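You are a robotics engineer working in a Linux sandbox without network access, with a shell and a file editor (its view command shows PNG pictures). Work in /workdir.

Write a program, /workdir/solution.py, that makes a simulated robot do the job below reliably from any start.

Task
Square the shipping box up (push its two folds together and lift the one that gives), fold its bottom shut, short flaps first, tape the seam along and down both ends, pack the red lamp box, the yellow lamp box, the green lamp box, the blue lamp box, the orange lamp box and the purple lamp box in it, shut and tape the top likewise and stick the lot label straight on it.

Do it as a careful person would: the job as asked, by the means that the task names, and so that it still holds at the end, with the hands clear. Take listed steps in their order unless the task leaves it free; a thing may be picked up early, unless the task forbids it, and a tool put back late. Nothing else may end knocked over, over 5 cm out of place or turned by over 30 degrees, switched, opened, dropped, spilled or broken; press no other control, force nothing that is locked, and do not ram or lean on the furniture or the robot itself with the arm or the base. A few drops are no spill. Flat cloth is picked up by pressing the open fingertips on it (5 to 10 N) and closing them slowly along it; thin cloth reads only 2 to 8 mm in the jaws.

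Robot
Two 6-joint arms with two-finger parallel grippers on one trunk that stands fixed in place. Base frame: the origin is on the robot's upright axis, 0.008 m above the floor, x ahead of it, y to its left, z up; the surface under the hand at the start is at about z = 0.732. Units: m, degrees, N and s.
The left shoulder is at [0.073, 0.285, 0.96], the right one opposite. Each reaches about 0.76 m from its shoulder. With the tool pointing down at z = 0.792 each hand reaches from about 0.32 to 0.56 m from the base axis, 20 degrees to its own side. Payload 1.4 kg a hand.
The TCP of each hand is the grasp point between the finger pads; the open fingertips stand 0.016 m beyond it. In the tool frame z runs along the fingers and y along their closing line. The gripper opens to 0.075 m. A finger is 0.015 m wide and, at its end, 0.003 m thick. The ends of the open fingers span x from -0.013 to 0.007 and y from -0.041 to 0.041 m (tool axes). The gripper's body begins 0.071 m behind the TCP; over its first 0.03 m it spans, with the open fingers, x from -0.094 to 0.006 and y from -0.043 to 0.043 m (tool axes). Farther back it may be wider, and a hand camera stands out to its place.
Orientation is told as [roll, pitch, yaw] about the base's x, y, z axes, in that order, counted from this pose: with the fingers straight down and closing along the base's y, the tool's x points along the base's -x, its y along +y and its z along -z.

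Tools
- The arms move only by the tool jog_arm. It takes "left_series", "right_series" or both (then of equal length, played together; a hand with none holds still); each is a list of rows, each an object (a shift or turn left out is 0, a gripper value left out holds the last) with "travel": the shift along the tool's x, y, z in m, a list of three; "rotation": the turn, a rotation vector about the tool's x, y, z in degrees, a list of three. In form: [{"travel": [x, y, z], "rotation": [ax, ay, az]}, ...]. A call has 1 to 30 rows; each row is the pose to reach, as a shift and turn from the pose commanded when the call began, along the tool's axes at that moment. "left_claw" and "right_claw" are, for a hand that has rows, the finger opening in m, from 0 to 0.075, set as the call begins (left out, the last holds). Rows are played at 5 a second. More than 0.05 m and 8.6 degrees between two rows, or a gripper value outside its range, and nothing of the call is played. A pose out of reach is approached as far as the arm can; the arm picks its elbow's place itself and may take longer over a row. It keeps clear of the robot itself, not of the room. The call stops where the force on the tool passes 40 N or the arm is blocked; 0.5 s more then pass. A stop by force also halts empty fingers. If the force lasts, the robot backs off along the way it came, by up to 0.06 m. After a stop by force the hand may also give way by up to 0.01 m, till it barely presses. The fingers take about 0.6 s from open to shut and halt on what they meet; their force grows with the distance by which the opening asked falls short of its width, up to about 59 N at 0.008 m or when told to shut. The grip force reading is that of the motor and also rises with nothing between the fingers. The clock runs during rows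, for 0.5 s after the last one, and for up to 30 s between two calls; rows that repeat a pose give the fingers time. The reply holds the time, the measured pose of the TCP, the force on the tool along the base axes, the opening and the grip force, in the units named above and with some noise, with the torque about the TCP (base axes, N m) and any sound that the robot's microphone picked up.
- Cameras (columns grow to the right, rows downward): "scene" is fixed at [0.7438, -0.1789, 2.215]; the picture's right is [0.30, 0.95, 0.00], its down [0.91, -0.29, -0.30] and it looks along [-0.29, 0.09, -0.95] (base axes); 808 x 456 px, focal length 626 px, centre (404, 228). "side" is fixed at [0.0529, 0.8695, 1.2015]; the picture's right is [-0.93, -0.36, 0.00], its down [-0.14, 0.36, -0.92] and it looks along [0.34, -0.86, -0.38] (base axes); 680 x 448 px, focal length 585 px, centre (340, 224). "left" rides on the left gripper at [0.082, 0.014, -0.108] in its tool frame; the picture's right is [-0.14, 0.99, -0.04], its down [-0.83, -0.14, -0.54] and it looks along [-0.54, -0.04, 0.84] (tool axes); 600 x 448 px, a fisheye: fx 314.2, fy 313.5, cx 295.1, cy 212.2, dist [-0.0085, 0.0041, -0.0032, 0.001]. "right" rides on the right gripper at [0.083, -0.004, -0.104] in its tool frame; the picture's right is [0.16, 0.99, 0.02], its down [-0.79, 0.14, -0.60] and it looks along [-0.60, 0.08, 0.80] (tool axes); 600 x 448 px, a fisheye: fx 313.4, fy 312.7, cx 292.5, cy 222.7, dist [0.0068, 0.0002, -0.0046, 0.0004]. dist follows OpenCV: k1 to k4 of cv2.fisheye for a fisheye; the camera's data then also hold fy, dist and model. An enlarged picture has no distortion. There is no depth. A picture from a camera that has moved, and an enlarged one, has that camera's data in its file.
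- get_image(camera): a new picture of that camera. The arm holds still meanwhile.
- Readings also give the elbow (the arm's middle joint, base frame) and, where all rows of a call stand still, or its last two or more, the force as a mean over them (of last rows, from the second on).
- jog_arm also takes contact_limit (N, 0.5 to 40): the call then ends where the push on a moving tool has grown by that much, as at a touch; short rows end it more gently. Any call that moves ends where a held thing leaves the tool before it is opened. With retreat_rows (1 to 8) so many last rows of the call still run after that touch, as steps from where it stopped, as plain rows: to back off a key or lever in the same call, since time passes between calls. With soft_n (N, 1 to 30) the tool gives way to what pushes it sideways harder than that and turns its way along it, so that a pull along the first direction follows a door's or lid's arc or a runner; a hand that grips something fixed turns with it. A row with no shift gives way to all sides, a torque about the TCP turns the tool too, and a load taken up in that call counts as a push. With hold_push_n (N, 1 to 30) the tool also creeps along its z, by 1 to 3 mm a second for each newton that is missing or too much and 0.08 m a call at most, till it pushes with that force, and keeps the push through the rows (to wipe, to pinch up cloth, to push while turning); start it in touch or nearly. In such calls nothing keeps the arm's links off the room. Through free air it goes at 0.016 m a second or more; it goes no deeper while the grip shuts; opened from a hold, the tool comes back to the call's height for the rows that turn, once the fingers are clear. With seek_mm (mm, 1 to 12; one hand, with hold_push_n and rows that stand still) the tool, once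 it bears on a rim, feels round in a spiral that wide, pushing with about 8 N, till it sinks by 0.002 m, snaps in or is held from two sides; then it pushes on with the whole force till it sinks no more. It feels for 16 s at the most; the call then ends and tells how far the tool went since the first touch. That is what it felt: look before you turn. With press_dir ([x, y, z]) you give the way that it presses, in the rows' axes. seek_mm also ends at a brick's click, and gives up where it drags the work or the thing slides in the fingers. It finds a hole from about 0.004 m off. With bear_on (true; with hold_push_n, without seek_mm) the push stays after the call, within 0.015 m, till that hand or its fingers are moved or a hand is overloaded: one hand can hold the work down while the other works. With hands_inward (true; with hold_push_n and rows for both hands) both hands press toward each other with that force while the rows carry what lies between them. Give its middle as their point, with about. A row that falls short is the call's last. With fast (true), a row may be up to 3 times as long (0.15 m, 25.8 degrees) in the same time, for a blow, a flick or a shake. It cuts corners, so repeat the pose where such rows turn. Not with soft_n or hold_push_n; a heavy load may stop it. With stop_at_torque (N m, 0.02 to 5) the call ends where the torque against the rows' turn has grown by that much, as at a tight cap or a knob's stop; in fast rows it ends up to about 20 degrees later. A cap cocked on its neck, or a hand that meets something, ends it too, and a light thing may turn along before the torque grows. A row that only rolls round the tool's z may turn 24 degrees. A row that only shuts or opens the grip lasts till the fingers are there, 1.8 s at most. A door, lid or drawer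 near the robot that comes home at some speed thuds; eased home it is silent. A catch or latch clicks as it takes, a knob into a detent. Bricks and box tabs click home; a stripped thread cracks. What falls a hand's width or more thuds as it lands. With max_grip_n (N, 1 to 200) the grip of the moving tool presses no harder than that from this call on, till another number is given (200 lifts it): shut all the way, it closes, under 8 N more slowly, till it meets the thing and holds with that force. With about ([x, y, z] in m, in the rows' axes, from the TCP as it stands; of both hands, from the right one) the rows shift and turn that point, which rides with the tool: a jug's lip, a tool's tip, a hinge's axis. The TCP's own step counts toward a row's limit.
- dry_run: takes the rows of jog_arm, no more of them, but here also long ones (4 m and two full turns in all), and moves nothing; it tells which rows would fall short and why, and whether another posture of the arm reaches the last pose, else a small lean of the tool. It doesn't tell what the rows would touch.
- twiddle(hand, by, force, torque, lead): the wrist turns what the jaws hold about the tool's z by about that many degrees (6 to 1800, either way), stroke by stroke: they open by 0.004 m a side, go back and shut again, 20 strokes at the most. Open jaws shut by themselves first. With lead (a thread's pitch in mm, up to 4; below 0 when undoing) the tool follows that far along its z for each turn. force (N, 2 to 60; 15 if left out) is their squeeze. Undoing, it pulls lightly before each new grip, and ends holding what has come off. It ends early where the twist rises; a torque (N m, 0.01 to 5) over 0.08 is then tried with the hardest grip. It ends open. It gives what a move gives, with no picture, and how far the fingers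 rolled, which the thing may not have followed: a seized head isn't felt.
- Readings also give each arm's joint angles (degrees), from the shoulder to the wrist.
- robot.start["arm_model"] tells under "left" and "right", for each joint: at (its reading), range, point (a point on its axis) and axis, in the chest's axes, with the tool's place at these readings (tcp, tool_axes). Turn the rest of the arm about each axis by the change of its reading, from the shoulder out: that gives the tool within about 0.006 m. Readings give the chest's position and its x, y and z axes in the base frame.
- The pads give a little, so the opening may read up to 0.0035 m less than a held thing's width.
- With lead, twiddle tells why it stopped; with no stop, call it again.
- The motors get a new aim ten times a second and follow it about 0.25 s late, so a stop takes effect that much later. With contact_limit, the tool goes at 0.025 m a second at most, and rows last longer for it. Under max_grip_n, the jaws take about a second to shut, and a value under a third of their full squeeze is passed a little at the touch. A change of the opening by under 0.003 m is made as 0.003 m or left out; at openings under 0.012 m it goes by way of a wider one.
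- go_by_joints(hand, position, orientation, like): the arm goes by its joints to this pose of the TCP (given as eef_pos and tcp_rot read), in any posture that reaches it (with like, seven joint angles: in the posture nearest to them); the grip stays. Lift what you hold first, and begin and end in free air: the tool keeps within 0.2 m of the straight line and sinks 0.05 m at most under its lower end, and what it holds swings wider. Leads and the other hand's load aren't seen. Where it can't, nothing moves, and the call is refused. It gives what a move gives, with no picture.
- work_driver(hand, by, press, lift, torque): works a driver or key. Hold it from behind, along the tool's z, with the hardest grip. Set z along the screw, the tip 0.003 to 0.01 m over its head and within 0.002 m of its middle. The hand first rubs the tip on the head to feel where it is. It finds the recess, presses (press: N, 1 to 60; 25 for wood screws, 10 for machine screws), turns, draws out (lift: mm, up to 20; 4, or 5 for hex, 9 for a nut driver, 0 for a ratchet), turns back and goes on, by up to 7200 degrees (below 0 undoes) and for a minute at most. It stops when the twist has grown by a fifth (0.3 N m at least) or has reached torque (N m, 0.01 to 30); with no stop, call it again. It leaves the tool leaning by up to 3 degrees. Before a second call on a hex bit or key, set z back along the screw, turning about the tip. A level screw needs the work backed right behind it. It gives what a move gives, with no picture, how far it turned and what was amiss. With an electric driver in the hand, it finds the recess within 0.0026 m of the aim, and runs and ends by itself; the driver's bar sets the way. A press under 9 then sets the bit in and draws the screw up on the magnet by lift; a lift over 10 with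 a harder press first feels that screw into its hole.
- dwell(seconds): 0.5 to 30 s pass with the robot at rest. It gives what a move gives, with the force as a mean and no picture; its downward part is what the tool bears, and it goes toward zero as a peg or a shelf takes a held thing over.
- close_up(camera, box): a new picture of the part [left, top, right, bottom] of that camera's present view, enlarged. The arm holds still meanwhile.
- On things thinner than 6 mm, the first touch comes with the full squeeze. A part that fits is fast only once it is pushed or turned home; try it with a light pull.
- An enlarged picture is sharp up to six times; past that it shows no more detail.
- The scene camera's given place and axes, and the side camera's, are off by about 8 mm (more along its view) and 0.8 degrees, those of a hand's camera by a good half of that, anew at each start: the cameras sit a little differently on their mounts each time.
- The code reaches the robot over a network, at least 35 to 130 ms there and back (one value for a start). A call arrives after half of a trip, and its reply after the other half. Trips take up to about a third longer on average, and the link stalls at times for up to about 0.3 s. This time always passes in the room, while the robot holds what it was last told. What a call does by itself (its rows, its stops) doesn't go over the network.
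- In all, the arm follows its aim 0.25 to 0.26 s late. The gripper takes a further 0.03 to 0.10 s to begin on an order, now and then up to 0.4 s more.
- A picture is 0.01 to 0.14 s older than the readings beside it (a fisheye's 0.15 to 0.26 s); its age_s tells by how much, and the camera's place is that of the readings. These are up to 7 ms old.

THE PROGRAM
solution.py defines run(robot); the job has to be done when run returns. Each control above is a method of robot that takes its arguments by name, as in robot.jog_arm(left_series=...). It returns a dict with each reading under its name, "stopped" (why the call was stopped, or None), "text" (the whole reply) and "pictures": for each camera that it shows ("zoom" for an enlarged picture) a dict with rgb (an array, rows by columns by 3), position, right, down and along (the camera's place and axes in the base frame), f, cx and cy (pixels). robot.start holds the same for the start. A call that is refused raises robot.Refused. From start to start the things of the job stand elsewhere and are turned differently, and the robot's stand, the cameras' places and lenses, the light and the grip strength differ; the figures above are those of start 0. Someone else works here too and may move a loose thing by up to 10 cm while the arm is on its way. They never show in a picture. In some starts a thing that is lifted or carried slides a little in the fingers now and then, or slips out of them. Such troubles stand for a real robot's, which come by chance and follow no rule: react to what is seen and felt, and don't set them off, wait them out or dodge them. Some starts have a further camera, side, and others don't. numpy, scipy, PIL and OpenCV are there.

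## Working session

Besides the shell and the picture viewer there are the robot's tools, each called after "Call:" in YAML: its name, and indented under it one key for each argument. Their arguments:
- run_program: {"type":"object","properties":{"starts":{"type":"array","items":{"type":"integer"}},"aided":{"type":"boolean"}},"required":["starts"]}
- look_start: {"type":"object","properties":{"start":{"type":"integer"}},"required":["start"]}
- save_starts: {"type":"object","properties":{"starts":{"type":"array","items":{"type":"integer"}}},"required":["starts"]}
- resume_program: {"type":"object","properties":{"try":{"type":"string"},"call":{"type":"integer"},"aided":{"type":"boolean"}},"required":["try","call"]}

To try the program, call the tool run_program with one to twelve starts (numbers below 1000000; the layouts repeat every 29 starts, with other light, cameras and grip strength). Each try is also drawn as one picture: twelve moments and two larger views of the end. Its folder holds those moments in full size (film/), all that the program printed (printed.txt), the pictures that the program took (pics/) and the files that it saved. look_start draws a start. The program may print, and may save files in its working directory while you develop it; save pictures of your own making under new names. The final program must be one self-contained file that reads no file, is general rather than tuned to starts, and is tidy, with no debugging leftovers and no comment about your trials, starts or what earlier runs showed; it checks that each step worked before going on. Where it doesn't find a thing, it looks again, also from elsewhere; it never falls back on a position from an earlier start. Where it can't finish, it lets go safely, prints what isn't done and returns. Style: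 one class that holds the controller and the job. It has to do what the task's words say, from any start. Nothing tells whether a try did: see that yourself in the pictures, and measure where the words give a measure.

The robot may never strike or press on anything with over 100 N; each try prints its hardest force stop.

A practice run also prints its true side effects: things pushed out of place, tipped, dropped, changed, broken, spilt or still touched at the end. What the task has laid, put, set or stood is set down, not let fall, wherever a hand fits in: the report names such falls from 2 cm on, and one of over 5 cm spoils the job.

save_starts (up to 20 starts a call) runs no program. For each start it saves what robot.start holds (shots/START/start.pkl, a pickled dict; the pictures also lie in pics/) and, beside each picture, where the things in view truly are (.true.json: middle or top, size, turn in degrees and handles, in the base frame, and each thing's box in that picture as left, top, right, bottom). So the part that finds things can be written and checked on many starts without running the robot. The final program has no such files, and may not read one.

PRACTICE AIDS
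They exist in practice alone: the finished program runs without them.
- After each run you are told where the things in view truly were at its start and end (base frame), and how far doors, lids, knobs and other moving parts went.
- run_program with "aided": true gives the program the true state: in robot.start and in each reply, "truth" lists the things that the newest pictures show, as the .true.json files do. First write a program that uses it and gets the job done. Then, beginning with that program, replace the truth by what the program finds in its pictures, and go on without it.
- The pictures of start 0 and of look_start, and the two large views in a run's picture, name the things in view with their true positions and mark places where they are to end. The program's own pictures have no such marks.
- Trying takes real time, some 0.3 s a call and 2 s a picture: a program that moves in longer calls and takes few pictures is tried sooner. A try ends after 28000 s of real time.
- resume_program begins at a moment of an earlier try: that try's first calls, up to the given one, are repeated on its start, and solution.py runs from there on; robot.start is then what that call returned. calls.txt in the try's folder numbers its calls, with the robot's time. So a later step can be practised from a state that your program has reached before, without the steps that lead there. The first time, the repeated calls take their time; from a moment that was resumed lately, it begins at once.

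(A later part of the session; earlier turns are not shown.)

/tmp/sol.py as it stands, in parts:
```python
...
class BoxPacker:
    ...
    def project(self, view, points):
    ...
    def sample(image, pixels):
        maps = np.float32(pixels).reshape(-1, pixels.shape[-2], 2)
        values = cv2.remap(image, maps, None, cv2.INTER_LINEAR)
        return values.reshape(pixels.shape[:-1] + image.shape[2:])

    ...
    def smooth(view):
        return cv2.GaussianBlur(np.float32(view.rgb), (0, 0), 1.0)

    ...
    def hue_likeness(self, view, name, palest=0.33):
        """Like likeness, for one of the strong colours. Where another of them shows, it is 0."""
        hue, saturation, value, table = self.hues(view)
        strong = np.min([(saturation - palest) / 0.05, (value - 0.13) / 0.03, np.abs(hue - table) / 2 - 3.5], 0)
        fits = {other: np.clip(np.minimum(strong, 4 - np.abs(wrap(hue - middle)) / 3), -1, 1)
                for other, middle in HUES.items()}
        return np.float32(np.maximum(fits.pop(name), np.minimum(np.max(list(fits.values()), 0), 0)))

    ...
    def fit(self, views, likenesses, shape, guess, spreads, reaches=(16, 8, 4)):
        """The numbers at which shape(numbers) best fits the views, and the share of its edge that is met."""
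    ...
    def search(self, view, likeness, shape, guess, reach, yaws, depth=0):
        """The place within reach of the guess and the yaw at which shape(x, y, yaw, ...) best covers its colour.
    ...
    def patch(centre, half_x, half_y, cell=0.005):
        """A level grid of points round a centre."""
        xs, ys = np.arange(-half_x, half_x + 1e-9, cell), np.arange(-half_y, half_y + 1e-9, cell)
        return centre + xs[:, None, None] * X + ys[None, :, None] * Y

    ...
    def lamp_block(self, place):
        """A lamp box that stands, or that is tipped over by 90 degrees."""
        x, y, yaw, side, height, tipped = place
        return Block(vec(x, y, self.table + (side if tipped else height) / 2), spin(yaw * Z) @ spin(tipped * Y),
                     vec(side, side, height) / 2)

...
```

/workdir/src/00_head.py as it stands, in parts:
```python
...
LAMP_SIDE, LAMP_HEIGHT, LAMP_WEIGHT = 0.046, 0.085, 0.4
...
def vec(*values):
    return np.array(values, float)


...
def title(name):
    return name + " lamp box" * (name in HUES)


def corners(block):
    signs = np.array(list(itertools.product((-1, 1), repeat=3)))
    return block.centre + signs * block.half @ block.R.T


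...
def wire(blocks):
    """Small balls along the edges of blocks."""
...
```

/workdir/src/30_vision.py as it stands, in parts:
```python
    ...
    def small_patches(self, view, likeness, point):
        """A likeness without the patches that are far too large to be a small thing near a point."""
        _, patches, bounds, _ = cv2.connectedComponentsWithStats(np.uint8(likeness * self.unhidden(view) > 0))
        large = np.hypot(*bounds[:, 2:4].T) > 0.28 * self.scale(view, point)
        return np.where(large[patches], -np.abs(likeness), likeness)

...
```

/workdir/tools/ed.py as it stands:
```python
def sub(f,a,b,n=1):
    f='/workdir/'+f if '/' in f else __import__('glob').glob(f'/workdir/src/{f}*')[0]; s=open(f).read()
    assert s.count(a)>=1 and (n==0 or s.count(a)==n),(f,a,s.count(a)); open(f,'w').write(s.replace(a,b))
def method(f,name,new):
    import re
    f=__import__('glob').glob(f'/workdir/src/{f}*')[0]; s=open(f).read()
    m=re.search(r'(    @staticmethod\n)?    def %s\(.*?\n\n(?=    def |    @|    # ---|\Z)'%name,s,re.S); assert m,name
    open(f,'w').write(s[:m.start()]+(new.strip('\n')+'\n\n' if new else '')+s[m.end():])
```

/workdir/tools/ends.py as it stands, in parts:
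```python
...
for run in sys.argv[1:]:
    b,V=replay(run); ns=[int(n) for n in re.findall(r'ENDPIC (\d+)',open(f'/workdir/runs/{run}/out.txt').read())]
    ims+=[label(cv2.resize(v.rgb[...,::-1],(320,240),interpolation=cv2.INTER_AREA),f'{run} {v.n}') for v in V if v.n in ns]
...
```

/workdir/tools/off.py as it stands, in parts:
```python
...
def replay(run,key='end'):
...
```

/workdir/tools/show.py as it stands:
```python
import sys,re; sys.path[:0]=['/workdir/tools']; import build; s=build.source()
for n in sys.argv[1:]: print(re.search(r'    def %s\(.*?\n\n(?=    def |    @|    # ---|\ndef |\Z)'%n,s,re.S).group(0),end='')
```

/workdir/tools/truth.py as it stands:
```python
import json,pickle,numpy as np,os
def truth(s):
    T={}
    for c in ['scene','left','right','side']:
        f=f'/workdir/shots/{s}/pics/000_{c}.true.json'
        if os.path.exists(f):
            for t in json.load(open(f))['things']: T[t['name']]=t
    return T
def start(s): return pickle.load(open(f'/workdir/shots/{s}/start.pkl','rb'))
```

```bash
cd /workdir; cat src/50_gun.py
```

```text
    # ------------------------------------------------------------------ taking things up and setting them down

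    def choose(self, score, bounds, rounds=15, crowd=8):
        """The numbers within these bounds that score best."""
        return differential_evolution(lambda numbers: -score(numbers), bounds, strategy="randtobest1bin", maxiter=rounds, tol=1e-3,
                                      popsize=crowd, seed=self.random, polish=False).x

    def lower_hand(self, name, hand, goal, claw, tilts):
        """Lowers the open fingers round a thing, tilted away from what stands close. It tells how far they stay above the aim."""
        def tilted(tilt, up=0):
            R = goal.R @ spin(tilt * X)
            return aim(goal.p + 0.025 * (R - goal.R)[:, 2] + up * Z, R)

        tilt = max(tilts, key=lambda tilt: self.ease(hand, [tilted(tilt, up) for up in (0, 0.025, 0.05)], [name], claw) - abs(tilt) / 100)
        self.move({hand: [tilted(tilt, up) for up in (0.07, 0)]})
        deeper = np.clip(self.above_aim(hand) - 0.003, 0, 0.012)
        if deeper > 0.004:
            self.move({hand: [tilted(tilt, -deeper)]})
        short = self.pose(hand).p[2] - goal.p[2]
        P("   tilt", tilt, round(short, 4)) if tilt else 0
        if tilt and short < BLOCKED:
            self.grip(hand, claw - 0.016)
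            self.move({hand: [shifted(goal, self.arms[hand].goal.p - tilted(tilt).p)]})
        return short

    def take(self, name, hand, best_hold, width, play, force, tilts=(0,)):
        """Tries to take a thing up, after a last look from close by. It tells the hold: the hand's pose in the thing's frame."""
        claw = width + play
        place = self.approach(name, lambda place: {hand: self.grasp(name, place, best_hold(), 0.08)}, claw, True)
        hold = best_hold()
        short = self.lower_hand(name, hand, self.grasp(name, place, hold), claw, tilts)
        if short < BLOCKED:
            self.obstacles.pop("bump", None)
            self.grip(hand, 0, force)
            if abs(self.opening(hand) - width) < 0.007:
                hold = shifted(hold, max(0, short - 0.004) * hold.R @ self.pose(hand).R[2])
                self.bear(name, hand, hold)
                if name == "gun":
                    self.learn_seat()
                self.move({hand: [self.grasp(name, place, hold, 0.04)]})
                return hold
            self.grip(hand, claw)
        else:
            balls = self.balls(hand, self.joints(hand))[15:]
            *centre, radius = balls[np.argmin(self.gap(balls[:, None], (name, "table", "robot", "bump")))]
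            self.obstacles["bump"] = [Block(centre - radius * Z, np.eye(3), np.full(3, 0.006))]
        self.move({hand: [self.grasp(name, place, hold, 0.08)]})
        return None

    def grasp(self, name, place, hold, up=0):
        """The aim of a hand that has this hold on a thing at a place on the table, or above it."""
        p, R = {"gun": self.lying_gun, "label": self.label_block}.get(name, self.lamp_block)(place)[:2]
        return aim(p + R @ hold.p + up * Z, R @ hold.R)

    def bear(self, name, hand, hold):
        """From now on the thing moves with the hand, and so do its centre of weight and its working point."""
        weight, points = (GUN_WEIGHT, vec(GUN_CENTRE, ROLLER)) if name == "gun" else (LAMP_WEIGHT, vec(ZERO, ZERO))
        p, R = self.grasp(name, self.places[name], hold)[:2]
        balls, self.fallen = wire(self.obstacles.pop(name)), ()
        balls[:, :3] = (balls[:, :3] - p) @ R
        centre, point = (points - hold.p) @ hold.R
        self.arms[hand].load = SimpleNamespace(name=name, weight=weight, centre=centre, point=point, balls=balls,
                                               hold=hold, first_hold=hold)

    @staticmethod
    def slid(faces, slide):
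        """Points of the held gun after a shift and a turn about the finger pads."""
        return [(face + TIP * Z) @ spin(slide[3:]).T - TIP * Z + slide[:3] for face in faces]

    def seat(self, view, spreads):
        """How far the left hand's camera sees the gun slid in the fingers."""
        load, (p, R, _, _) = self.arms["left"].load, self.pose_at("left", view.q)
        likeness = cv2.morphologyEx(self.only_hue(view, "blue"), cv2.MORPH_CLOSE, np.ones((9, 9)))
        slide, met = self.fit([view], [likeness], lambda slide: [p + face @ R.T for face in self.slid(load.faces, slide)],
                              load.slide, spreads, (48, 24, 12, 5))
        P("   seat", slide, round(met, 2)) if spreads[0] < .01 else 0
        return slide if met > 0.4 else load.slide

    def learn_seat(self):
        """Notes how the hand's camera sees the gun sit in the fingers that have just taken it."""
        load, view = self.arms["left"].load, self.look("left")
        load.faces, load.slide = self.gun_faces(-load.hold.p @ load.hold.R, load.hold.R.T), np.zeros(6)
        for _ in range(3):
            load.faces = self.slid(load.faces, self.seat(view, (0.01, 0.005, 0.01, 3, 5, 3)))

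    def present_hold(self):
        """The hold on the gun, which may have slid in the fingers."""
        load = self.arms["left"].load
        load.slide = self.seat(self.look("left"), (0.003, 0.0005, 0.0003, 0.5, 5, 1.5)) * (1, 0, 1, 0, 1, 0)
        R = load.first_hold.R @ spin(-load.slide[3:])
        load.hold = aim(load.first_hold.p - R @ self.slid([ZERO], load.slide)[0], R)
        load.centre, load.point = (vec(GUN_CENTRE, ROLLER) - load.hold.p) @ R
        return load.hold

    def release(self, hand, claw):
        """Ceases to press on a thing that has been lowered onto something, and lets go of it."""
        arm = self.arms[hand]
        P("   miss", self.above_aim(hand))
        arm.load, arm.goal = None, shifted(arm.goal, max(0, self.above_aim(hand) - 0.003) * Z)
        self.move({hand: [arm.goal]})
        self.grip(hand, claw)

    def set_down(self, hand, place, claw):
        """Lowers what a hand bears till it stands at a place on the table, and lets go."""
        load = self.arms[hand].load
        hold = load.first_hold
        self.travel(hand, self.grasp(load.name, place, hold, 0.045))
        if load.name == "gun":
            hold = max(self.present_hold(), hold, key=lambda hold: min(0.6, self.gun_ease(place, hold)))
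        self.move({hand: [self.grasp(load.name, place, hold, up) for up in (0.012, 0.008, 0.004, -0.001)]}, 0.01)
        self.note(load.name, place)
        self.release(hand, claw)
        self.move({hand: [self.grasp(load.name, place, hold, 0.08)]})

    @staticmethod
    def gun_holds(for_taping):
        """Poses of the hand on the handle, in the gun's frame. For taping, its camera is on the roller's side."""
        leans, y = ((27, 22, 30, 17, 12), -Y) if for_taping else ((27, 20, 35, 12, 44), Y)
        axes = [spin(-lean * Y) @ frame(-Z, y) for lean in leans]
        return [aim(vec(-0.0265, 0, -0.004) + TIP * R[:, 2], R) for R in axes]

    def gun_ease(self, place, hold):
        return self.ease("left", [self.grasp("gun", place, hold, up) for up in (0, 0.08)], ("gun", "arm"), 0.05)

    def take_gun(self, hold):
        return self.take("gun", "left", lambda: hold, 0.021, 0.029, 200, (0, 8, -8, 15, -15))

    def shifting(self, place):
        """The best hold for taking the gun to a place, and its ease."""
        return max(((hold, min(self.gun_ease(end, hold) for end in (self.places["gun"], place)))
                    for hold in self.gun_holds(False) + self.gun_holds(True)), key=lambda choice: choice[1])

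    def shift_gun(self, place):
        self.insist(lambda: self.take_gun(self.shifting(place)[0]), "the hand gets no hold of the tape gun")
        self.set_down("left", place, 0.05)

    def parking_place(self, needed=None):
        """A place beside the work where the gun can be taken with the hold needed, or for taping if that can be had."""
        def place_of(numbers):
            radius, azimuth, turn = numbers
            return vec(*(self.arms["left"].base + radius * mix(azimuth, X, Y))[:2], azimuth + turn)

        def score(numbers):
            place = place_of(numbers)
            p, R = self.lying_gun(place)
            balls = wire(self.gun_blocks(p, R) + self.gun_blocks(p + 0.03 * Z, R))
            footing = self.on_map(self.inland, p + vec(ZERO, HUB, ROLLER) @ R.T) - (0.005, 0.055, 0.012)
            free = min(1, footing.min() / 0.01, self.gap(balls, ("gun", "table")) / 0.01 - 1,
                       block_gap(balls, *self.obstacles["label"]) / 0.035 - 0.4,
                       *(block_gap(balls, wall) / 0.02 - 1.5 for wall in self.obstacles.get("box", ())))
            edge = balls[:, 1].min()
            aside = 4 * min(0.55, edge - lamps) + 15 * min(0, edge - 0.23) * (not needed)
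            aside -= 0.3 * np.linalg.norm(place[:2] - self.places["gun"][:2])
            if free < -1.5:
                return 6 * free + aside - 5
            laying = max(self.gun_ease(place, hold) for hold in holds)
            taping = [self.gun_ease(place, hold) for hold in (self.gun_holds(True)[2], needed) if hold]
            return min(0.5 * free, 6 * free) + aside + 1.5 * (laying + sum(taping[1:])) + 0.4 * max(taping[0], -1)

        lamps = max(self.places[name][1] for name in HUES)
        holds = self.gun_holds(False) + self.gun_holds(True)[::3]
        eases = [self.gun_ease(self.places["gun"], hold) for hold in holds]
        holds = [hold for hold, ease in zip(holds, eases) if ease > max(eases) - 0.2]
        turns = [(-108, -55), (55, 108)] + [(-40, 40)] * (not needed)
        return place_of(max((self.choose(score, [(0.3, 0.6), azimuths, turn], 12, 8)
                             for azimuths in ((-15, 20), (20, 55)) for turn in turns), key=score))

    def lay_gun_ready(self, hold):
        """Shifts the gun if it is hard to take with this hold where it lies, and easier elsewhere."""
        present = self.gun_ease(self.places["gun"], hold)
        if present < 0.8:
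            place = self.parking_place(hold)
            P("   repark", present, self.shifting(place)[1], self.gun_ease(place, hold))
            if min(self.shifting(place)[1], self.gun_ease(place, hold)) > max(-1, present + 0.1):
                self.shift_gun(place)

    def put_gun_back(self):
        """Lays the gun where it was found. If the box stands in the way, that is slid aside."""
        spot = self.gun_blocks(*self.lying_gun(self.home))
        if min(block_gap(wire(spot), block) for block in self.obstacles["box"]) < 0.04:
            self.obstacles["spot"] = spot
            aside = self.packing_place()
            del self.obstacles["spot"]
            self.slide_box(aside)
        self.shift_gun(self.home)
        self.stand_back("left")
        miss = self.locate("gun", "left") - self.home
        P("   gun home", miss)
        self.expect(np.linalg.norm(miss[:2]) < 0.03 and abs(wrap(miss[2])) < 15, "the tape gun doesn't lie in its place")
```

```bash
cd /workdir; cat dev/d71.py; ./py tools/show.py lamp_block insist; grep -h 'out of reach\|stood\|FAIL\|tipped' runs/147*/out.txt | head -60
```

```text
def main(s):
    s.survey(); s.mark('s1'); rng=np.random.default_rng(int(s.table*1e6))
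    for name in sorted(HUES,key=lambda k:s.places[k][0]):
        try:
            s.locate(name,'right'); hold=s.take_lamp(name)
            C=[vec(rng.uniform(.33,.52),rng.uniform(-.5,-.1),0) for _ in range(300)]
            c=max(C,key=lambda c:min(.09,s.gap(np.array([[*c[:2],s.table+.02,0]]),['table']),s.on_map(s.inland,c)-.02))
            p=s.pose('right'); R=spin(heading(c-s.arms['right'].base)*Z)@DOWN
            G=[aim(vec(*c[:2],s.table+.085),spin(48*mix(a,X,Y))@R) for a in rng.uniform(0,360,12)]; G=[shifted(g,-.03*g.R[:,2]*(1,1,0)) for g in G]
            s.travel('right',max(G,key=lambda g:min(.7,s.ease('right',[g]))))
            s.arms['right'].load=None; s.grip('right',.075); s.fallen='right',name
            s.move({'right':[shifted(s.arms['right'].goal,.08*Z)]})
            s.find_fallen(); t=s.truth[title(name)]; P('FOUND',s.n,name,s.places[name],t['centre'],t['yaw'],t.get('tilt'))
            if s.places[name][5]:
                s.clear_way_to(name); P('  ease',s.lamp_ease(name,s.places[name],s.best_lamp_hold(name)))
                hold=s.take_lamp(name); P('  took',s.n,s.places[name]); s.set_lamp_down(name,hold); s.stand_back('right'); s.locate(name,'right')
                t=s.truth[title(name)]; P('  stood',s.n,s.places[name],t['centre'],t['yaw'],t.get('tilt'))
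        except Exception as e:
            P('  FAIL',s.n,e); s.let_go('right')
    def lamp_block(self, place):
        """A lamp box that stands, or that is tipped over by 90 degrees."""
        x, y, yaw, side, height, tipped = place
        return Block(vec(x, y, self.table + (side if tipped else height) / 2), spin(yaw * Z) @ spin(tipped * Y),
                     vec(side, side, height) / 2)

    def insist(attempt, trouble, times=3):
        """Repeats an attempt till it gives a result."""
        for _ in range(times):
            result = attempt()
            if result:
                return result
            P("   AGAIN:", trouble)
        raise RuntimeError(trouble)

  stood 110 [ 0.4135 -0.4947 59.3102  0.0454  0.0849  0.    ] [0.417, -0.492, 0.775] 149.0 0
  stood 139 [ 0.44   -0.422  68.7265  0.0449  0.0852  0.    ] [0.443, -0.419, 0.775] 69.0 0
  stood 183 [ 0.3821 -0.3077 36.2457  0.0449  0.0857  0.    ] [0.384, -0.307, 0.775] 36.0 180
  stood 211 [ 0.3981 -0.2125  8.3934  0.0448  0.0853  0.    ] [0.4, -0.212, 0.775] 9.0 180
  FAIL 246 the hand gets no hold of the red lamp box
  stood 280 [ 0.5069 -0.3532 13.267   0.0446  0.085   0.    ] [0.56, -0.38, 0.775] -119.0 0
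  FAIL 134 the hand gets no hold of the green lamp box
  stood 167 [ 0.4382 -0.3564 58.1046  0.048   0.0852  0.    ] [0.438, -0.357, 0.777] 149.0 180
  stood 214 [ 0.5008 -0.431  49.0912  0.0476  0.0849  0.    ] [0.501, -0.431, 0.777] 140.0 0
  FAIL 174 the hand gets no hold of the orange lamp box
[201] !! right hand out of reach, approached as far as the arm can: row 3 (row 3: the arm would meet the robot's body; short by 0.017 m and 0.0 degrees)
  FAIL 202 a pose was out of reach
[205] !! right hand out of reach, approached as far as the arm can: row 6 (row 6: the arm would meet the robot's body; short by 0.008 m and 0.0 degrees)
[207] !! right hand out of reach, approached as far as the arm can: row 1 (row 1: the arm would meet the robot's body; short by 0.03 m and 4.0 degrees)
    raise RuntimeError("a pose was out of reach")
RuntimeError: a pose was out of reach
  stood 107 [ 0.421  -0.485  31.2384  0.0468  0.0851  0.    ] [0.424, -0.484, 0.787] 32.0 0
  stood 152 [ 0.3905 -0.3348 53.907   0.0469  0.0853  0.    ] [0.392, -0.334, 0.787] -36.0 0
  FAIL 218 the hand gets no hold of the red lamp box
```

```bash
cd /workdir; cat tools/ed.py; cat tools/harness.py; cat tools/build.py; cat tools/sum.sh
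```

```text
def sub(f,a,b,n=1):
    f='/workdir/'+f if '/' in f else __import__('glob').glob(f'/workdir/src/{f}*')[0]; s=open(f).read()
    assert s.count(a)>=1 and (n==0 or s.count(a)==n),(f,a,s.count(a)); open(f,'w').write(s.replace(a,b))
def method(f,name,new):
    import re
    f=__import__('glob').glob(f'/workdir/src/{f}*')[0]; s=open(f).read()
    m=re.search(r'(    @staticmethod\n)?    def %s\(.*?\n\n(?=    def |    @|    # ---|\Z)'%name,s,re.S); assert m,name
    open(f,'w').write(s[:m.start()]+(new.strip('\n')+'\n\n' if new else '')+s[m.end():])

# ======================================================================= dev harness
import pickle, base64, zlib, traceback, time
np.set_printoptions(precision=4, suppress=True, linewidth=190)
_out = open('out.txt', 'w')
def P(*a): print(*a, file=_out, flush=True)
def _pack(o):
    if isinstance(o, Aim): return ('__Aim', tuple(o))
    if isinstance(o, Block): return ('__Block', tuple(o))
    if isinstance(o, SimpleNamespace): return ('__NS', _pack(vars(o)))
    if isinstance(o, dict): return {k: _pack(v) for k, v in o.items()}
    if isinstance(o, (list, tuple)): return type(o)(_pack(v) for v in o)
    return o
def _unpack(o):
    if isinstance(o, tuple) and len(o) == 2 and isinstance(o[0], str) and o[0].startswith('__'):
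        return Aim(*o[1]) if o[0] == '__Aim' else Block(*o[1]) if o[0] == '__Block' else SimpleNamespace(**_unpack(o[1]))
    if isinstance(o, dict): return {k: _unpack(v) for k, v in o.items()}
    if isinstance(o, (list, tuple)): return type(o)(_unpack(v) for v in o)
    return o
class Halt(BaseException): pass
class Dev(BoxPacker):
    firmness = 1
    def __init__(s, robot, state=None):
        s.views = []; s.states = {}; s.truth = {t['name']: t for t in robot.start.get('truth', [])}; s.fresh = {}; s.n = 0
        if state: s.__dict__.update(_unpack(state)); s.robot = robot
        else: BoxPacker.__init__(s, robot)
        s.fallen = getattr(s, 'fallen', None) or ()
        for k in HUES:
            if k in s.places and len(s.places[k]) == 5: s.places[k] = np.r_[s.places[k], 0]
        for l in s.lenses.values():
            if 'shape' in l: l['rgb'] = np.zeros(l['shape'], np.uint8)
    def state(s):
        d = {k: v for k, v in vars(s).items() if k not in ('robot', 'views', 'states') and not callable(v)}
        d['reply'] = {k: v for k, v in s.reply.items() if k not in ('pictures', 'truth')}
        d['lenses'] = {c: dict({k: v for k, v in l.items() if k != 'rgb'}, shape=l['rgb'].shape) for c, l in s.lenses.items()}
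        return zlib.compress(pickle.dumps(_pack(d)))
    def note(s, k, p): return BoxPacker.note(s, k, np.r_[p, 0] if k in HUES and len(p) == 5 else p)
    def mark(s, tag=''):
        s.states[s.n] = s.state()
        if tag: P(f'\n== [{s.n}] t={s.reply.get("clock")} {tag}'); s.states[tag] = s.n
    def call(s, tool, **k):
        s.n += 1
        try: r = BoxPacker.call(s, tool, **k)
        except s.robot.Refused as e: P(f'[{s.n}] REFUSED', tool, str(e)[:150]); raise
        if 'truth' in r: s.fresh = {t['name']: t for t in r['truth']}; s.truth.update(s.fresh)
        for l in r['text'].split('\n'):
            if any(w in l for w in ('stopped', 'out of reach', 'leant')) or ('heard' in l and l.strip('heard: rip,')): P(f'[{s.n}] !!', l[:170])
        return r
    def look(s, *a, **k):
        v = BoxPacker.look(s, *a, **k); v.n = s.n
        s.views.append(_pack(SimpleNamespace(**{k: x for k, x in vars(v).items() if k != 'rgb'}, truth=s.fresh))); s.mark()
        return v
    def command(s, hand, goal):
        q = BoxPacker.command(s, hand, goal); r = s.room(hand, goal)
        if r < getattr(s, 'worst', (0,))[0]: s.worst = (round(r, 1), hand, s.posture(hand, goal)[0].round())
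        return q
    def move(s, *a, **k):
        s.worst = (0,); BoxPacker.move(s, *a, **k); s.mark()
        if s.worst[0] < -2: P(f'[{s.n}] reach', *s.worst)
    def travel(s, *a, **k):
        s.worst = (0,); BoxPacker.travel(s, *a, **k); s.mark()
        if s.worst[0] < -2: P(f'[{s.n}] reach (travel)', *s.worst)
    def unroll(s, ways):
        n = len(s.heard); r = BoxPacker.unroll(s, ways); p = s.pose('left')
        x = (p.p + p.R @ s.arms['left'].load.point - s.on_box(aim(ZERO, DOWN)).p) @ spin(s.places['box'][2] * Z)
        print(' %d%s' % (round(x[2] * 1000), ''.join(h[0].upper() for h in s.heard[n:])), end='', file=_out); return r
    def short(s, tag=''):
        t = s.fresh; b = t.get('shipping box', {})
        P(f'  [{s.n}] {tag} T:', b.get('centre'), b.get('yaw'), b.get('tilt'), 'in', t.get('shipping box inside', {}).get('top'), 'th', [v['now'] for k, v in t.items() if 'wall' in k][:2],
          ' '.join(k[13] + k.split()[3][0] + '=' + str(int(v['now'])) for k, v in sorted(t.items()) if 'flap' in k))
    def peek(s, tag='', at=None, size=0.16, camera='side'):
        at = vec(0.44, 0.03, 0.85) if at is None else at
        s.look(camera if camera in s.lenses else 'scene', corners(Block(at, np.eye(3), np.full(3, size)))); s.short(tag)
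    def dump(s): pickle.dump(dict(views=s.views, states=s.states), open('log.pkl', 'wb'))
def run(robot):
    s = Dev(robot, STATE and pickle.loads(zlib.decompress(base64.b64decode(STATE))))
    try: main(s)
    except BaseException: P('ABORT', traceback.format_exc()[-900:])
    s.mark('end'); s.dump()
def _peek_ends(s):
    if not PEEK_ENDS: return
    for h in HANDS:
        pts = np.array([s.on_box(aim(vec(-SIDE[h] * .114, a, z), DOWN)).p for a in (-.05, .05) for z in (-.09, 0)])
        for q in s.viewpoints(h, pts - .035 * Z, 1, .22, -.8 * SIDE[h] * mix(s.places['box'][2], X, Y)):
            s.travel(h, s.pose_at(h, q), OPEN); s.look(h, pts); P('ENDPIC', s.n)
        s.stand_back(h)
Dev.peek_ends = _peek_ends; PEEK_ENDS = True
import glob,re
def source(): return ''.join(open(f).read() for f in sorted(glob.glob('/workdir/src/*.py')))
def clean(): return re.sub(r'(?m)^ *(P|self\.short|self\.peek|self\.peek_ends)\(.*\n','',source())
def load():
    import types,sys
    m=types.ModuleType('sol'); open('/tmp/sol.py','w').write(source()); exec(compile(source(),'/tmp/sol.py','exec'),m.__dict__); sys.modules['sol']=m; return m
if __name__=='__main__': compile(clean(),'s','exec'); open('/workdir/solution.py','w').write(clean())
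#!/bin/bash
# sum.sh [run prefix]: one line per start: last step done and the reason for the abort
cd /workdir; p=${1:-$(ls runs | tail -1 | cut -c1-3)}
for r in runs/$p*; do echo "${r#runs/} $(grep '^== ' $r/out.txt | tail -2 | tr '\n' ' ') stops:$(grep -c '!!.*\(stopped\|out of reach\)' $r/out.txt) $(grep -o ', in [a-z_]*$' $r/out.txt | cut -c6- | tr '\n' '>') $(grep '^[A-Za-z]*Error' $r/out.txt | cut -c1-150)"; done
```

```bash
cd /workdir; cat tools/off.py | head -80; ./py tools/show.py search fit small_patches hue_likeness
```

```text
"""offline access: from off import *; b,views=replay(run[,key])"""
import sys,os,glob,types; sys.path[:0]=['/workdir/tools']; import build,dev
os.makedirs('/tmp/dry',exist_ok=True); os.chdir('/tmp/dry')
_src=build.source()+open('/workdir/tools/harness.py').read(); open('/tmp/sol.py','w').write(_src); exec(compile(_src,'/tmp/sol.py','exec'))
def replay(run,key='end'):
    d,n,st=dev.getstate(run,key); b=Dev(SimpleNamespace(start={}),pickle.loads(zlib.decompress(st)))
    if not hasattr(b,"card"): b.card=dict.fromkeys(b.lenses,b.colours["card"])
    V=_unpack(pickle.load(open(d+'/log.pkl','rb'))['views'])
    F=sorted([f for f in glob.glob(d+'/pics/*.png') if '/000_' not in f],key=lambda f:int(f.split('/')[-1].split('_')[0]))[-len(V):]
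    for v,f in zip(V,F):
        v.watched=getattr(v,'watched',v.camera); v.rgb=cv2.imread(f)[...,::-1].copy()
        if not hasattr(v,'postures'): c=Dev(SimpleNamespace(start={}),pickle.loads(zlib.decompress(dev.getstate(run,v.n)[2]))); v.postures=[(h,c.joints(h),.075) for h in HANDS]
    return b,V
def draw(b,v,solids,im=None,col=(0,0,255)):
    im=v.rgb[...,::-1].copy() if im is None else im; _,w,n=b.outline(v,solids,3)
    for p in b.project(v,w@np.vstack(solids)): cv2.circle(im,tuple(np.round(p).astype(int).tolist()),1,col,-1)
    return im
def mont(ims,cols,size=None):
    size=size or ims[0].shape[1::-1]; ims=[cv2.resize(i if i.ndim==3 else cv2.cvtColor(np.uint8(127+127*i),cv2.COLOR_GRAY2BGR),size,interpolation=cv2.INTER_AREA) for i in ims]; ims+=[ims[0]*0]*(-len(ims)%cols)
    cv2.imwrite('/workdir/view/a.png',np.vstack([np.hstack(ims[i:i+cols]) for i in range(0,len(ims),cols)]))
import truth as T
def shot(n):
    """a packer on a saved start whose looks give the start pictures"""
    import dry2
    b=Dev(dry2.Fake(T.start(n))); b.truth=T.truth(n); b.table=min(t['foot_top_z'][0] for t in b.truth.values() if 'foot_top_z' in t)
    return b
def calibrated(run):
    b,V=replay(run); f=f'/tmp/cal_{run}.pkl'
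    if not os.path.exists(f): b.flat,m=b.adjust(V[3:],b.flat); pickle.dump(b.state(),open(f,'wb'))
    b=Dev(SimpleNamespace(start={}),pickle.loads(zlib.decompress(pickle.load(open(f,'rb'))))); return b,V
def scene(n):
    """a surveyed packer for a saved start, on the kinematic stand-in"""
    b=shot(n); v=b.look('scene'); b.learn_card_colour(v); f=f'/workdir/shots/{n}/scene.pkl'; t=b.truth
    if not os.path.exists(f):
        i=t['shipping box inside']; pl={'carton':vec(*(vec(*i['top'])+.049*mix(i['yaw']+90,X,Y))[:2],i['yaw'])}; A=[];B=[]
        def pair(p,q,z): 
            if p is not None and np.linalg.norm(p[:2]-q[:2])<.045: A.append(b.project(v,vec(*p[:2],z))); B.append(vec(*q[:2],z))
        pair(b.spot_carton(v,pl['carton'],.06),pl['carton'],b.table+.01)
        l=t['lot label']; pl['label']=vec(*l['centre'][:2],l['yaw'],.075); pair(b.spot_label(v,pl['label'],.06),pl['label'],b.table+.075)
        for k in HUES:
            l=t.get(k+' lamp box') or T.truth((n+29)%58).get(k+' lamp box') if n<11 or n>28 else t.get(k+' lamp box')
            if l: pl[k]=vec(*l['centre'][:2],l['yaw'],*l['size'][1:]); pair(b.spot_lamp(k,v,pl[k],.05),pl[k],b.table+pl[k][4])
        def r(x): b.camera_errors['scene']=x*(.008,.008,.015,.6,.6,.6); return np.r_[(b.project(v,np.array(B))-A).ravel(),x]
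        r(least_squares(r,np.zeros(6),loss='soft_l1').x)
        g=b.spot_gun(v,vec(.46,.33,0),.28)
        if n==12: g=replay('076_start12')[0].places['gun']
        if n==23: c,V=calibrated('075_start23'); g=c.spot_gun(V[1],vec(.46,.33,0),.28)
        if g is None: sh=lambda p:b.gun_faces(*b.lying_gun(p)); g=b.search(v,b.hue_likeness(v,'blue'),sh,vec(.46,.33,0),.28,np.arange(-90,90,3))[0]
        pl['gun']=g; pickle.dump((b.camera_errors['scene'],pl),open(f,'wb'))
    b.camera_errors['scene'],pl=pickle.load(open(f,'rb'))
    for k,p in pl.items(): b.note(k,p)
    b.map_table([v]); b.top_view=b.sample(v.rgb,b.project(v,b.patch(vec(.5,0,b.table),.4,.75,.0038)))[::-1,::-1,::-1].copy()
    for h in HANDS: b.stand_back(h)
    return b
def plot(b,blocks,col=(0,0,255),im=None):
    im=b.top_view if im is None else im
    for k in blocks: c=corners(k); cv2.polylines(im,[cv2.convexHull(np.int32(np.c_[.75-c[:,1],.9-c[:,0]]/.0038))],True,col)
    return im
def label(im,t): cv2.putText(im,str(t),(3,im.shape[0]-5),0,.42,(255,255,255)); return im
def pretend(b):
    """stand-in that finds things where it believes them to be, and logs the worst room and gap of all moves"""
    b.locate=lambda name,hand,*a,**k:b.places[name]; b.things_moved=lambda:False; b.expect=b.follow_box=b.peek=b.mark=lambda *a,**k:None; b.seat=lambda *a:np.zeros(6); b.roller_miss=lambda:ZERO; b.aligned_strokes=lambda:b.tape_strokes(b.arms['left'].load.hold); b.unroll=lambda w:b.work(w,.006) or 5; b.look=lambda *a:None; b.log=[]; mv=b.move; fo=b.fold; b.short=b.peek; b.fold=lambda *a:fo(*a) or True; ro=b.roll_on_wall; b.roll_on_wall=lambda *a:ro(*a) or True
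    def move(ways,*a,**k):
        rows=b.between(ways,.02,8); mv(ways,*a,**k); f=[f for f in traceback.extract_stack() if f.filename=='/tmp/sol.py' and f.name not in('move_both','work','fold','unroll','roll_on_wall')][-1]; who=(__import__('re').findall(r'strokes(\.\w+)',f.line)+[f.name])[0]
        Q={h:np.array([b.posture(h,g)[0] for g in rows[h]]) for h in ways}
        for h in ways:
            room=min(b.room(h,g) for g in rows[h]); B=b.balls(h,Q[h])[:,2:]
            gaps={n:min(block_gap(B,x).min() for x in bl) for n,bl in b.obstacles.items() if n not in('carton','box','table')}
            gaps['clutter']=b.gap(B,list(b.obstacles)).min(); o=OTHER[h]; C=[b.command(h,g) for g in rows[h]]
            gaps['arm']=min(ball_gap(b.balls(h,q,None,False),b.balls(o,b.command(o,rows[o][i]) if o in ways else b.arms[o].commanded,None,False)) for i,q in enumerate(C))-.02
            gaps['load']=min(ball_gap(b.balls(h,q),b.balls(o,Q[o][i] if o in ways else b.posture(o,b.arms[o].goal)[0])) for i,q in enumerate(Q[h]))
            gaps['table']=block_gap(B,b.obstacles['table'][0]).min()+.012
            n=min(gaps,key=gaps.get); b.log.append((who,h,room,n,gaps[n]))
    b.move=move; b.opening=lambda h:getattr(b,'W',0.021); return b
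def issues(b,skip=()):
    o={}
    for who,h,room,n,g in b.log:
        if room<0: k=f'{who}/{h[0]}/room'; o[k]=min(o.get(k,0),round(room))
        if g<.004 and (who,n) not in skip: k=f'{who}/{h[0]}/{n}'; o[k]=min(o.get(k,9),round(g*1000))
    return ' '.join(f'{k}:{v}' for k,v in o.items())
    def search(self, view, likeness, shape, guess, reach, yaws, depth=0):
        """The place within reach of the guess and the yaw at which shape(x, y, yaw, ...) best covers its colour.

        Sides that reach depth below the shape may have any colour: they only tip the balance.
        """
        likeness = likeness * self.unhidden(view)
        eye = self.camera_pose(view.camera, view.q)[0]
        finds = []
        for yaw in yaws:
            solids = shape(vec(*guess[:2], yaw, *guess[3:]))
            points = np.vstack(solids)
            middle, extent = (points.min(0) + points.max(0)) / 2, np.ptp(points, axis=0)
            cell = max(0.0015, extent.max() / 70)
            span, extra = int((0.75 * np.linalg.norm(extent) + depth / 2) / cell), int(reach / cell) + 1
            ticks = np.arange(-span - extra, span + extra + 1) * cell
            grid = middle + ticks[:, None, None] * X + ticks[None, :, None] * Y
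            inside, body = np.zeros((2, 2 * span + 1, 2 * span + 1), np.float32)
            for solid in solids:
                for mask, points in ((inside, solid), (body, np.vstack([solid, solid - depth * Z]))):
                    cast = eye + (points - eye) * ((middle[2] - eye[2]) / (points[:, 2:] - eye[2]))
                    cv2.fillConvexPoly(mask, cv2.convexHull(np.int32(np.round((cast - middle)[:, 1::-1] / cell + span))), 1)
            template = inside + body - cv2.dilate(body, np.ones((7, 7)))
            level = self.sample(likeness, self.project(view, grid)) / np.abs(template).sum()
            scores = ranks = cv2.matchTemplate(level, template, cv2.TM_CCORR)
            if depth:
                ranks = scores + cv2.matchTemplate(np.maximum(level, 0), 0.5 * (body - inside), cv2.TM_CCORR)
            best = np.unravel_index(ranks.argmax(), ranks.shape)
            finds.append((ranks[best], vec(*(guess[:2] + (np.array(best) - extra) * cell), yaw, *guess[3:]), scores[best]))
        return max(finds, key=lambda find: find[0])[1:]

    def fit(self, views, likenesses, shape, guess, spreads, reaches=(16, 8, 4)):
        """The numbers at which shape(numbers) best fits the views, and the share of its edge that is met."""
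        guess, spreads = np.array(guess, float), np.array(spreads, float)
        steps = np.zeros(len(guess))
        for reach in reaches:
            solids = shape(guess + steps * spreads)
            found = [self.edges(view, likeness, solids, reach) for view, likeness in zip(views, likenesses)]

            def misses(trial):
                moved = shape(guess + trial * spreads)
                off = np.concatenate([self.misfit(edges, moved) for edges in found]) * 4 / reach
                return np.r_[0.6 * np.sign(off) * np.sqrt(np.log1p(off ** 2)), trial]
            steps = least_squares(misses, steps, max_nfev=15, ftol=1e-4).x
        solids = shape(guess + steps * spreads)
        met = sum((np.abs(self.misfit(edges, solids)) < 2.5).sum() for edges in found)
        return guess + steps * spreads, met / max(20, sum(edges.sought for edges in found))

    def small_patches(self, view, likeness, point):
        """A likeness without the patches that are far too large to be a small thing near a point."""
        _, patches, bounds, _ = cv2.connectedComponentsWithStats(np.uint8(likeness * self.unhidden(view) > 0))
        large = np.hypot(*bounds[:, 2:4].T) > 0.28 * self.scale(view, point)
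        return np.where(large[patches], -np.abs(likeness), likeness)

    def hue_likeness(self, view, name, palest=0.33):
        """Like likeness, for one of the strong colours. Where another of them shows, it is 0."""
        hue, saturation, value, table = self.hues(view)
        strong = np.min([(saturation - palest) / 0.05, (value - 0.13) / 0.03, np.abs(hue - table) / 2 - 3.5], 0)
        fits = {other: np.clip(np.minimum(strong, (high - low) / 6 - np.abs(wrap(hue - (low + high) / 2)) / 3), -1, 1)
                for other, (low, high) in HUES.items()}
        return np.float32(np.maximum(fits.pop(name), np.minimum(np.max(list(fits.values()), 0), 0)))
```

```bash
cd /workdir; cat > /tmp/t1.py <<'E'
import sys; sys.path[:0]=['/workdir/tools']
from off import *
def as_(self,name,view,guess,reach,tipped):
    def top(place):
        return [corners(self.lamp_block(place))[slice(4) if place[5] else slice(1, 8, 2)]]
    size = min(150, np.ptp(self.project(view, top(vec(*guess[:5], 0))[0]), axis=0).mean())
    light = self.smooth(view).max(-1)
    for palest in (0.33,0.2):
        kernel = np.ones((2 * int(size / (5 if tipped else 12)) + 1,) * 2)
        likeness = self.hue_likeness(view, name, palest)
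        patches = self.small_patches(view, cv2.morphologyEx(likeness, cv2.MORPH_CLOSE, kernel), top(guess)[0][0])
        place, score = self.search(view, patches, top, vec(*guess[:5], tipped), reach, tipped+np.arange(0, 90 + tipped, 10), LAMP_SIDE if tipped else LAMP_HEIGHT)
        middle = self.project(view, self.patch(top(place)[0].mean(0), 0.015, 0.015, 0.002))
        lit = np.clip(20 * (light / (1 + np.percentile(self.sample(light, middle), 35)) - 0.8), -1, likeness)
        place, met = self.fit([view], [cv2.morphologyEx(np.float32(lit), cv2.MORPH_CLOSE, kernel)], top, place,(0.01, 0.01, 20, 0.001, 0.0003, 0), (int(size / 8) + 3, 4))
        if score > 0.55 and met > 0.55: break
    return place,score,met
import re
for run in sys.argv[1:]:
    b,V=replay(run); F=[(int(m[1]),m[2]) for m in re.finditer(r'FOUND (\d+) (\w+)',open(f'/workdir/runs/{run}/out.txt').read())]
    for n,name in F:
        vs=[v for v in V if v.n==n]+[v for v in V if v.n>n and v.camera=='right'][:1]
        for v in vs:
            t=v.truth.get(title(name))
            if not t: continue
            g=vec(*t['centre'][:2],0,*b.places[name][3:5],0)
            R=[as_(b,name,v,g,.13,tp) for tp in (0,90)]
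            print(run,v.n,v.camera,name,'tilt',t.get('tilt'),' | '.join(f'{s:.2f} {m:.2f} d={np.linalg.norm(p[:2]-g[:2]):.3f}' for p,s,m in R))
E
(./py /tmp/t1.py 147_start241 147_start243 > /tmp/a1.txt &  ./py /tmp/t1.py 147_start251 147_start257 > /tmp/a2.txt; wait); cat /tmp/a1.txt /tmp/a2.txt
```

```text
147_start241 90 scene purple tilt 0 0.91 0.68 d=0.005 | 0.91 0.70 d=0.017
147_start241 94 right purple tilt 0 0.76 0.36 d=0.016 | 0.63 0.09 d=0.098
147_start241 124 scene orange tilt 90 0.66 0.77 d=0.030 | 0.88 0.94 d=0.002
147_start241 128 right orange tilt 90 0.22 0.00 d=0.017 | 0.85 0.83 d=0.004
147_start241 153 scene blue tilt 90 0.69 0.73 d=0.024 | 0.85 0.78 d=0.002
147_start241 157 right blue tilt 90 0.24 0.00 d=0.143 | 0.83 0.64 d=0.003
147_start241 196 scene yellow tilt 90 0.71 0.73 d=0.002 | 0.82 1.00 d=0.001
147_start241 200 right yellow tilt 90 0.63 0.56 d=0.015 | 0.85 0.76 d=0.004
147_start243 91 scene green tilt 90 0.87 0.75 d=0.018 | 0.89 0.90 d=0.001
147_start243 95 right green tilt 90 0.31 0.00 d=0.120 | 0.12 0.00 d=0.158
147_start243 151 scene yellow tilt 90 0.82 0.92 d=0.022 | 0.86 1.00 d=0.001
147_start243 155 right yellow tilt 90 0.64 0.27 d=0.023 | 0.83 0.93 d=0.004
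147_start243 181 scene purple tilt 0 0.89 1.00 d=0.002 | 0.46 0.53 d=0.008
147_start243 185 right purple tilt 0 0.29 0.00 d=0.015 | 0.23 0.00 d=0.069
147_start243 195 scene blue tilt 90 0.63 0.55 d=0.028 | 0.82 0.83 d=0.003
147_start243 199 right blue tilt 90 0.16 0.00 d=0.032 | 0.84 0.50 d=0.003
147_start243 228 scene orange tilt 0 0.82 1.00 d=0.001 | 0.63 0.37 d=0.012
147_start243 232 right orange tilt 0 0.50 0.75 d=0.002 | 0.42 0.35 d=0.065
147_start243 242 scene red tilt 0 0.84 1.00 d=0.001 | 0.71 0.56 d=0.003
147_start251 90 scene green tilt 0 0.92 0.96 d=0.002 | 0.39 0.50 d=0.031
147_start251 94 right green tilt 0 0.69 0.50 d=0.002 | 0.77 0.34 d=0.022
147_start251 104 scene orange tilt 90 0.66 0.58 d=0.041 | 0.86 0.81 d=0.001
147_start251 108 right orange tilt 90 0.46 0.48 d=0.006 | 0.88 0.84 d=0.002
147_start251 192 scene yellow tilt 90 0.88 0.75 d=0.024 | 0.92 1.00 d=0.001
147_start251 196 right yellow tilt 90 0.25 0.00 d=0.122 | 0.75 0.97 d=0.003
147_start257 91 scene purple tilt 90 0.81 0.65 d=0.023 | 0.85 0.82 d=0.005
147_start257 95 right purple tilt 90 0.20 0.05 d=0.036 | 0.82 0.35 d=0.004
147_start257 120 scene yellow tilt 0 0.92 1.00 d=0.002 | 0.38 0.57 d=0.018
147_start257 124 right yellow tilt 0 0.92 1.00 d=0.001 | 0.57 0.32 d=0.032
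147_start257 133 scene orange tilt 90 0.69 0.65 d=0.023 | 0.89 0.89 d=0.003
147_start257 137 right orange tilt 90 0.27 0.00 d=0.149 | 0.82 0.52 d=0.004
147_start257 166 scene red tilt 90 0.76 0.65 d=0.022 | 0.85 0.89 d=0.002
147_start257 170 right red tilt 90 0.62 0.44 d=0.014 | 0.91 0.81 d=0.003
147_start257 236 scene blue tilt 0 0.83 1.00 d=0.002 | 0.36 0.54 d=0.017
147_start257 240 right blue tilt 0 0.88 1.00 d=0.002 | 0.56 0.42 d=0.041
147_start257 249 scene green tilt 0 0.79 0.95 d=0.002 | 0.47 0.53 d=0.022
```

```bash
cd /workdir; cat > /tmp/ed1.py <<'E'
import sys; sys.path[:0]=['/workdir/tools']
from ed import *
method('40','spot_lamp','''
    def fit_lamp(self, name, view, guess, reach, tipped):
        """The place of a lamp box by its upper face, which glare may make pale, and how well it fits."""
        def top(place):
            return [corners(self.lamp_block(place))[slice(4) if place[5] else slice(1, 8, 2)]]
        size = min(150, np.ptp(self.project(view, top(vec(*guess[:5], 0))[0]), axis=0).mean())
        light, kernel = self.smooth(view).max(-1), np.ones((2 * int(size / (5 if tipped else 12)) + 1,) * 2)
        for palest in (0.33, 0.2):
            likeness = self.hue_likeness(view, name, palest)
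            patches = self.small_patches(view, cv2.morphologyEx(likeness, cv2.MORPH_CLOSE, kernel), top(guess)[0][0])
            place, score = self.search(view, patches, top, vec(*guess[:5], tipped), reach, np.arange(tipped, 90 + 2 * tipped, 10),
                                       LAMP_SIDE if tipped else LAMP_HEIGHT)
            middle = self.project(view, self.patch(top(place)[0].mean(0), 0.015, 0.015, 0.002))
            lit = np.clip(20 * (light / (1 + np.percentile(self.sample(light, middle), 35)) - 0.8), -1, likeness)
            place, met = self.fit([view], [cv2.morphologyEx(np.float32(lit), cv2.MORPH_CLOSE, kernel)], top, place,
                                  (0.01, 0.01, 20, 0.001, 0.0003, 0), (int(size / 8) + 3, 4))
            if score > 0.55 and met > 0.55:
                return place, score + met - 0.1 * bool(tipped)
        return None, 0

    def spot_lamp(self, name, view, guess, reach):
        """The place of a lamp box. One that fell may lie on its side."""
        fits = [self.fit_lamp(name, view, guess, reach, tipped) for tipped in ((0, 90) if name in self.fallen else [0])]
        return max(fits, key=lambda fit: fit[1])[0]
''')
sub('50','balls, self.fallen = wire(self.obstacles.pop(name)), ()','balls = wire(self.obstacles.pop(name))')
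E
./py /tmp/ed1.py; ./py tools/ends.py 146_start250 146_start251 146_start252 146_start253 146_start254 146_start255; cat tools/ends.py
```

```text
import sys,re; sys.path.insert(0,'/workdir/tools')
from off import *
ims=[]
for run in sys.argv[1:]:
    b,V=replay(run); ns=[int(n) for n in re.findall(r'ENDPIC (\d+)',open(f'/workdir/runs/{run}/out.txt').read())]
    ims+=[label(cv2.resize(v.rgb[...,::-1],(320,240),interpolation=cv2.INTER_AREA),f'{run} {v.n}') for v in V if v.n in ns]
mont(ims,4)
```

View /workdir/view/a.png

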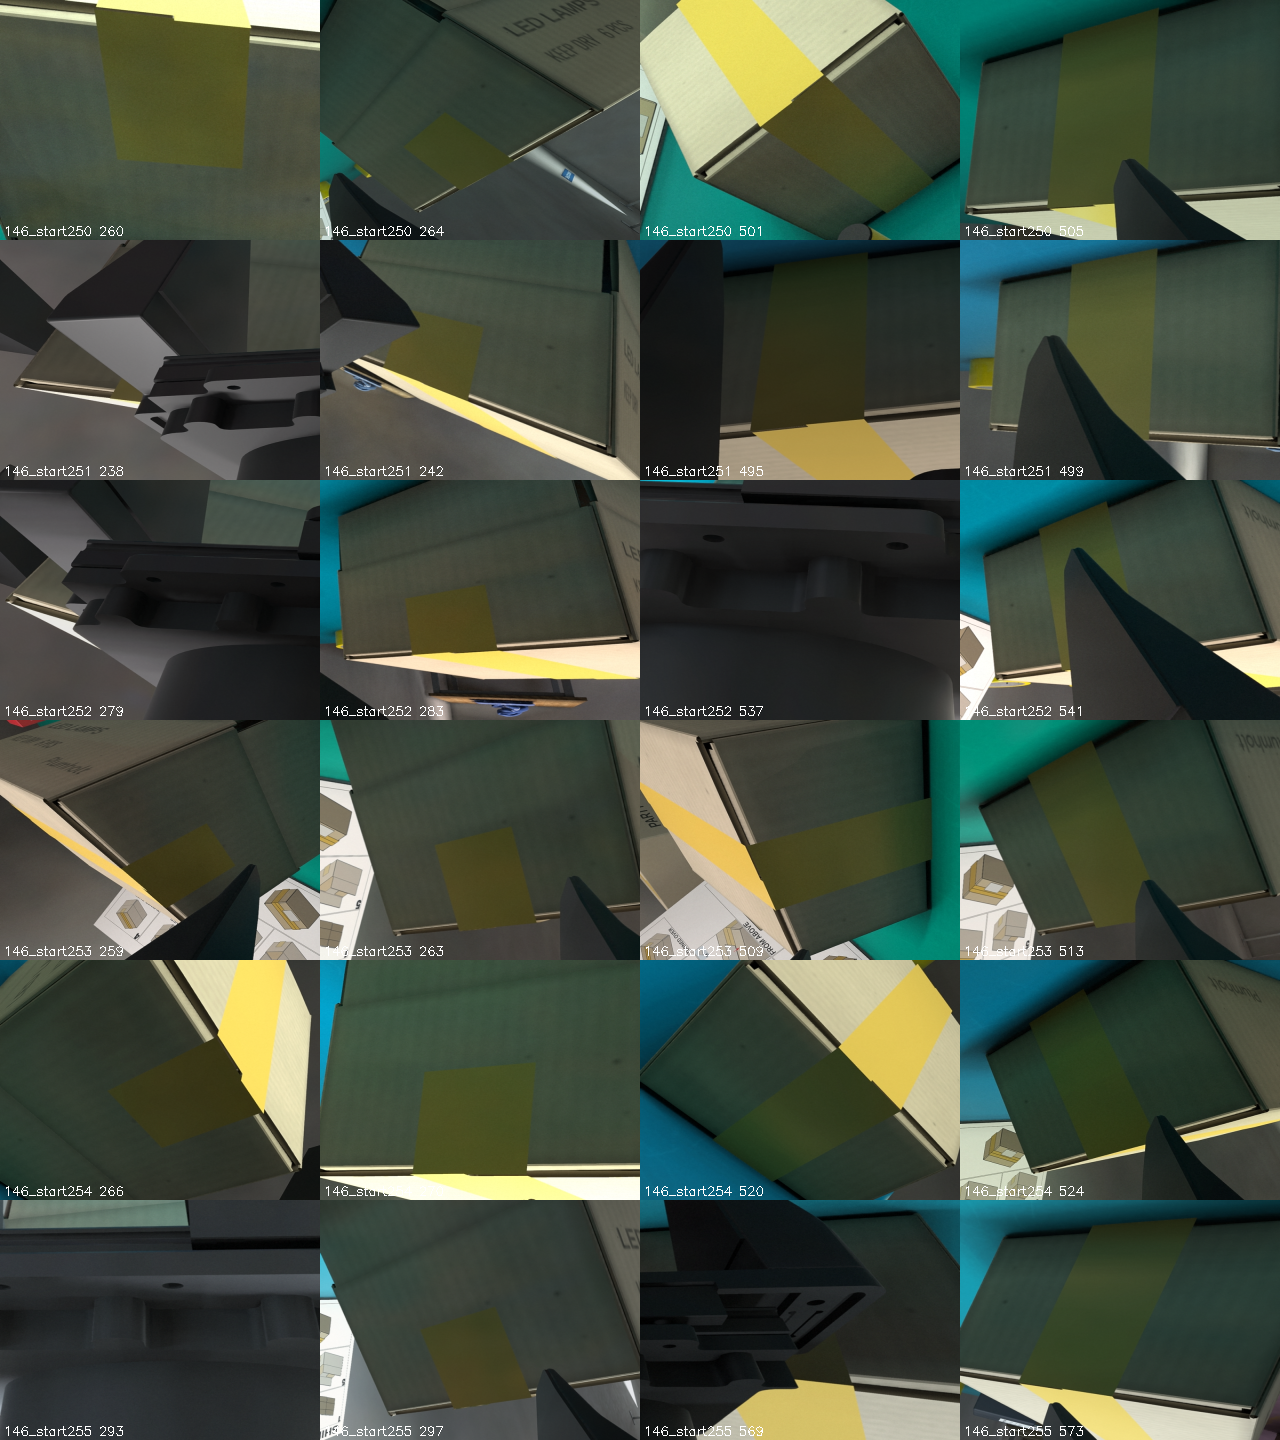

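```bash
cd /workdir; sed -i 's/PEEK_ENDS = True/PEEK_ENDS = False/' tools/harness.py; ./py tools/build.py; ./py /tmp/lint.py; wc solution.py; grep -n "truth\|open(" solution.py; cp solution.py /tmp/solution_148.py; rm -rf /tmp/src_148; cp -r src /tmp/src_148
```

```text
unused fn __init__
146 19
['            trial = goal._replace(R=spin(angle * axis) @ goal.R)', '                moved = shape(guess + trial * spreads)', '    def crack_open(self, place, gape):', '        gave = self.crack_open(place, gape)', '            print(f"Stopped, as {trouble}. Not done: {\', \'.join(what for what, *_ in steps)}.")']
  2244  14600 125532 solution.py
1484:    def crack_open(self, place, gape):
1528:        gave = self.crack_open(place, gape)
```

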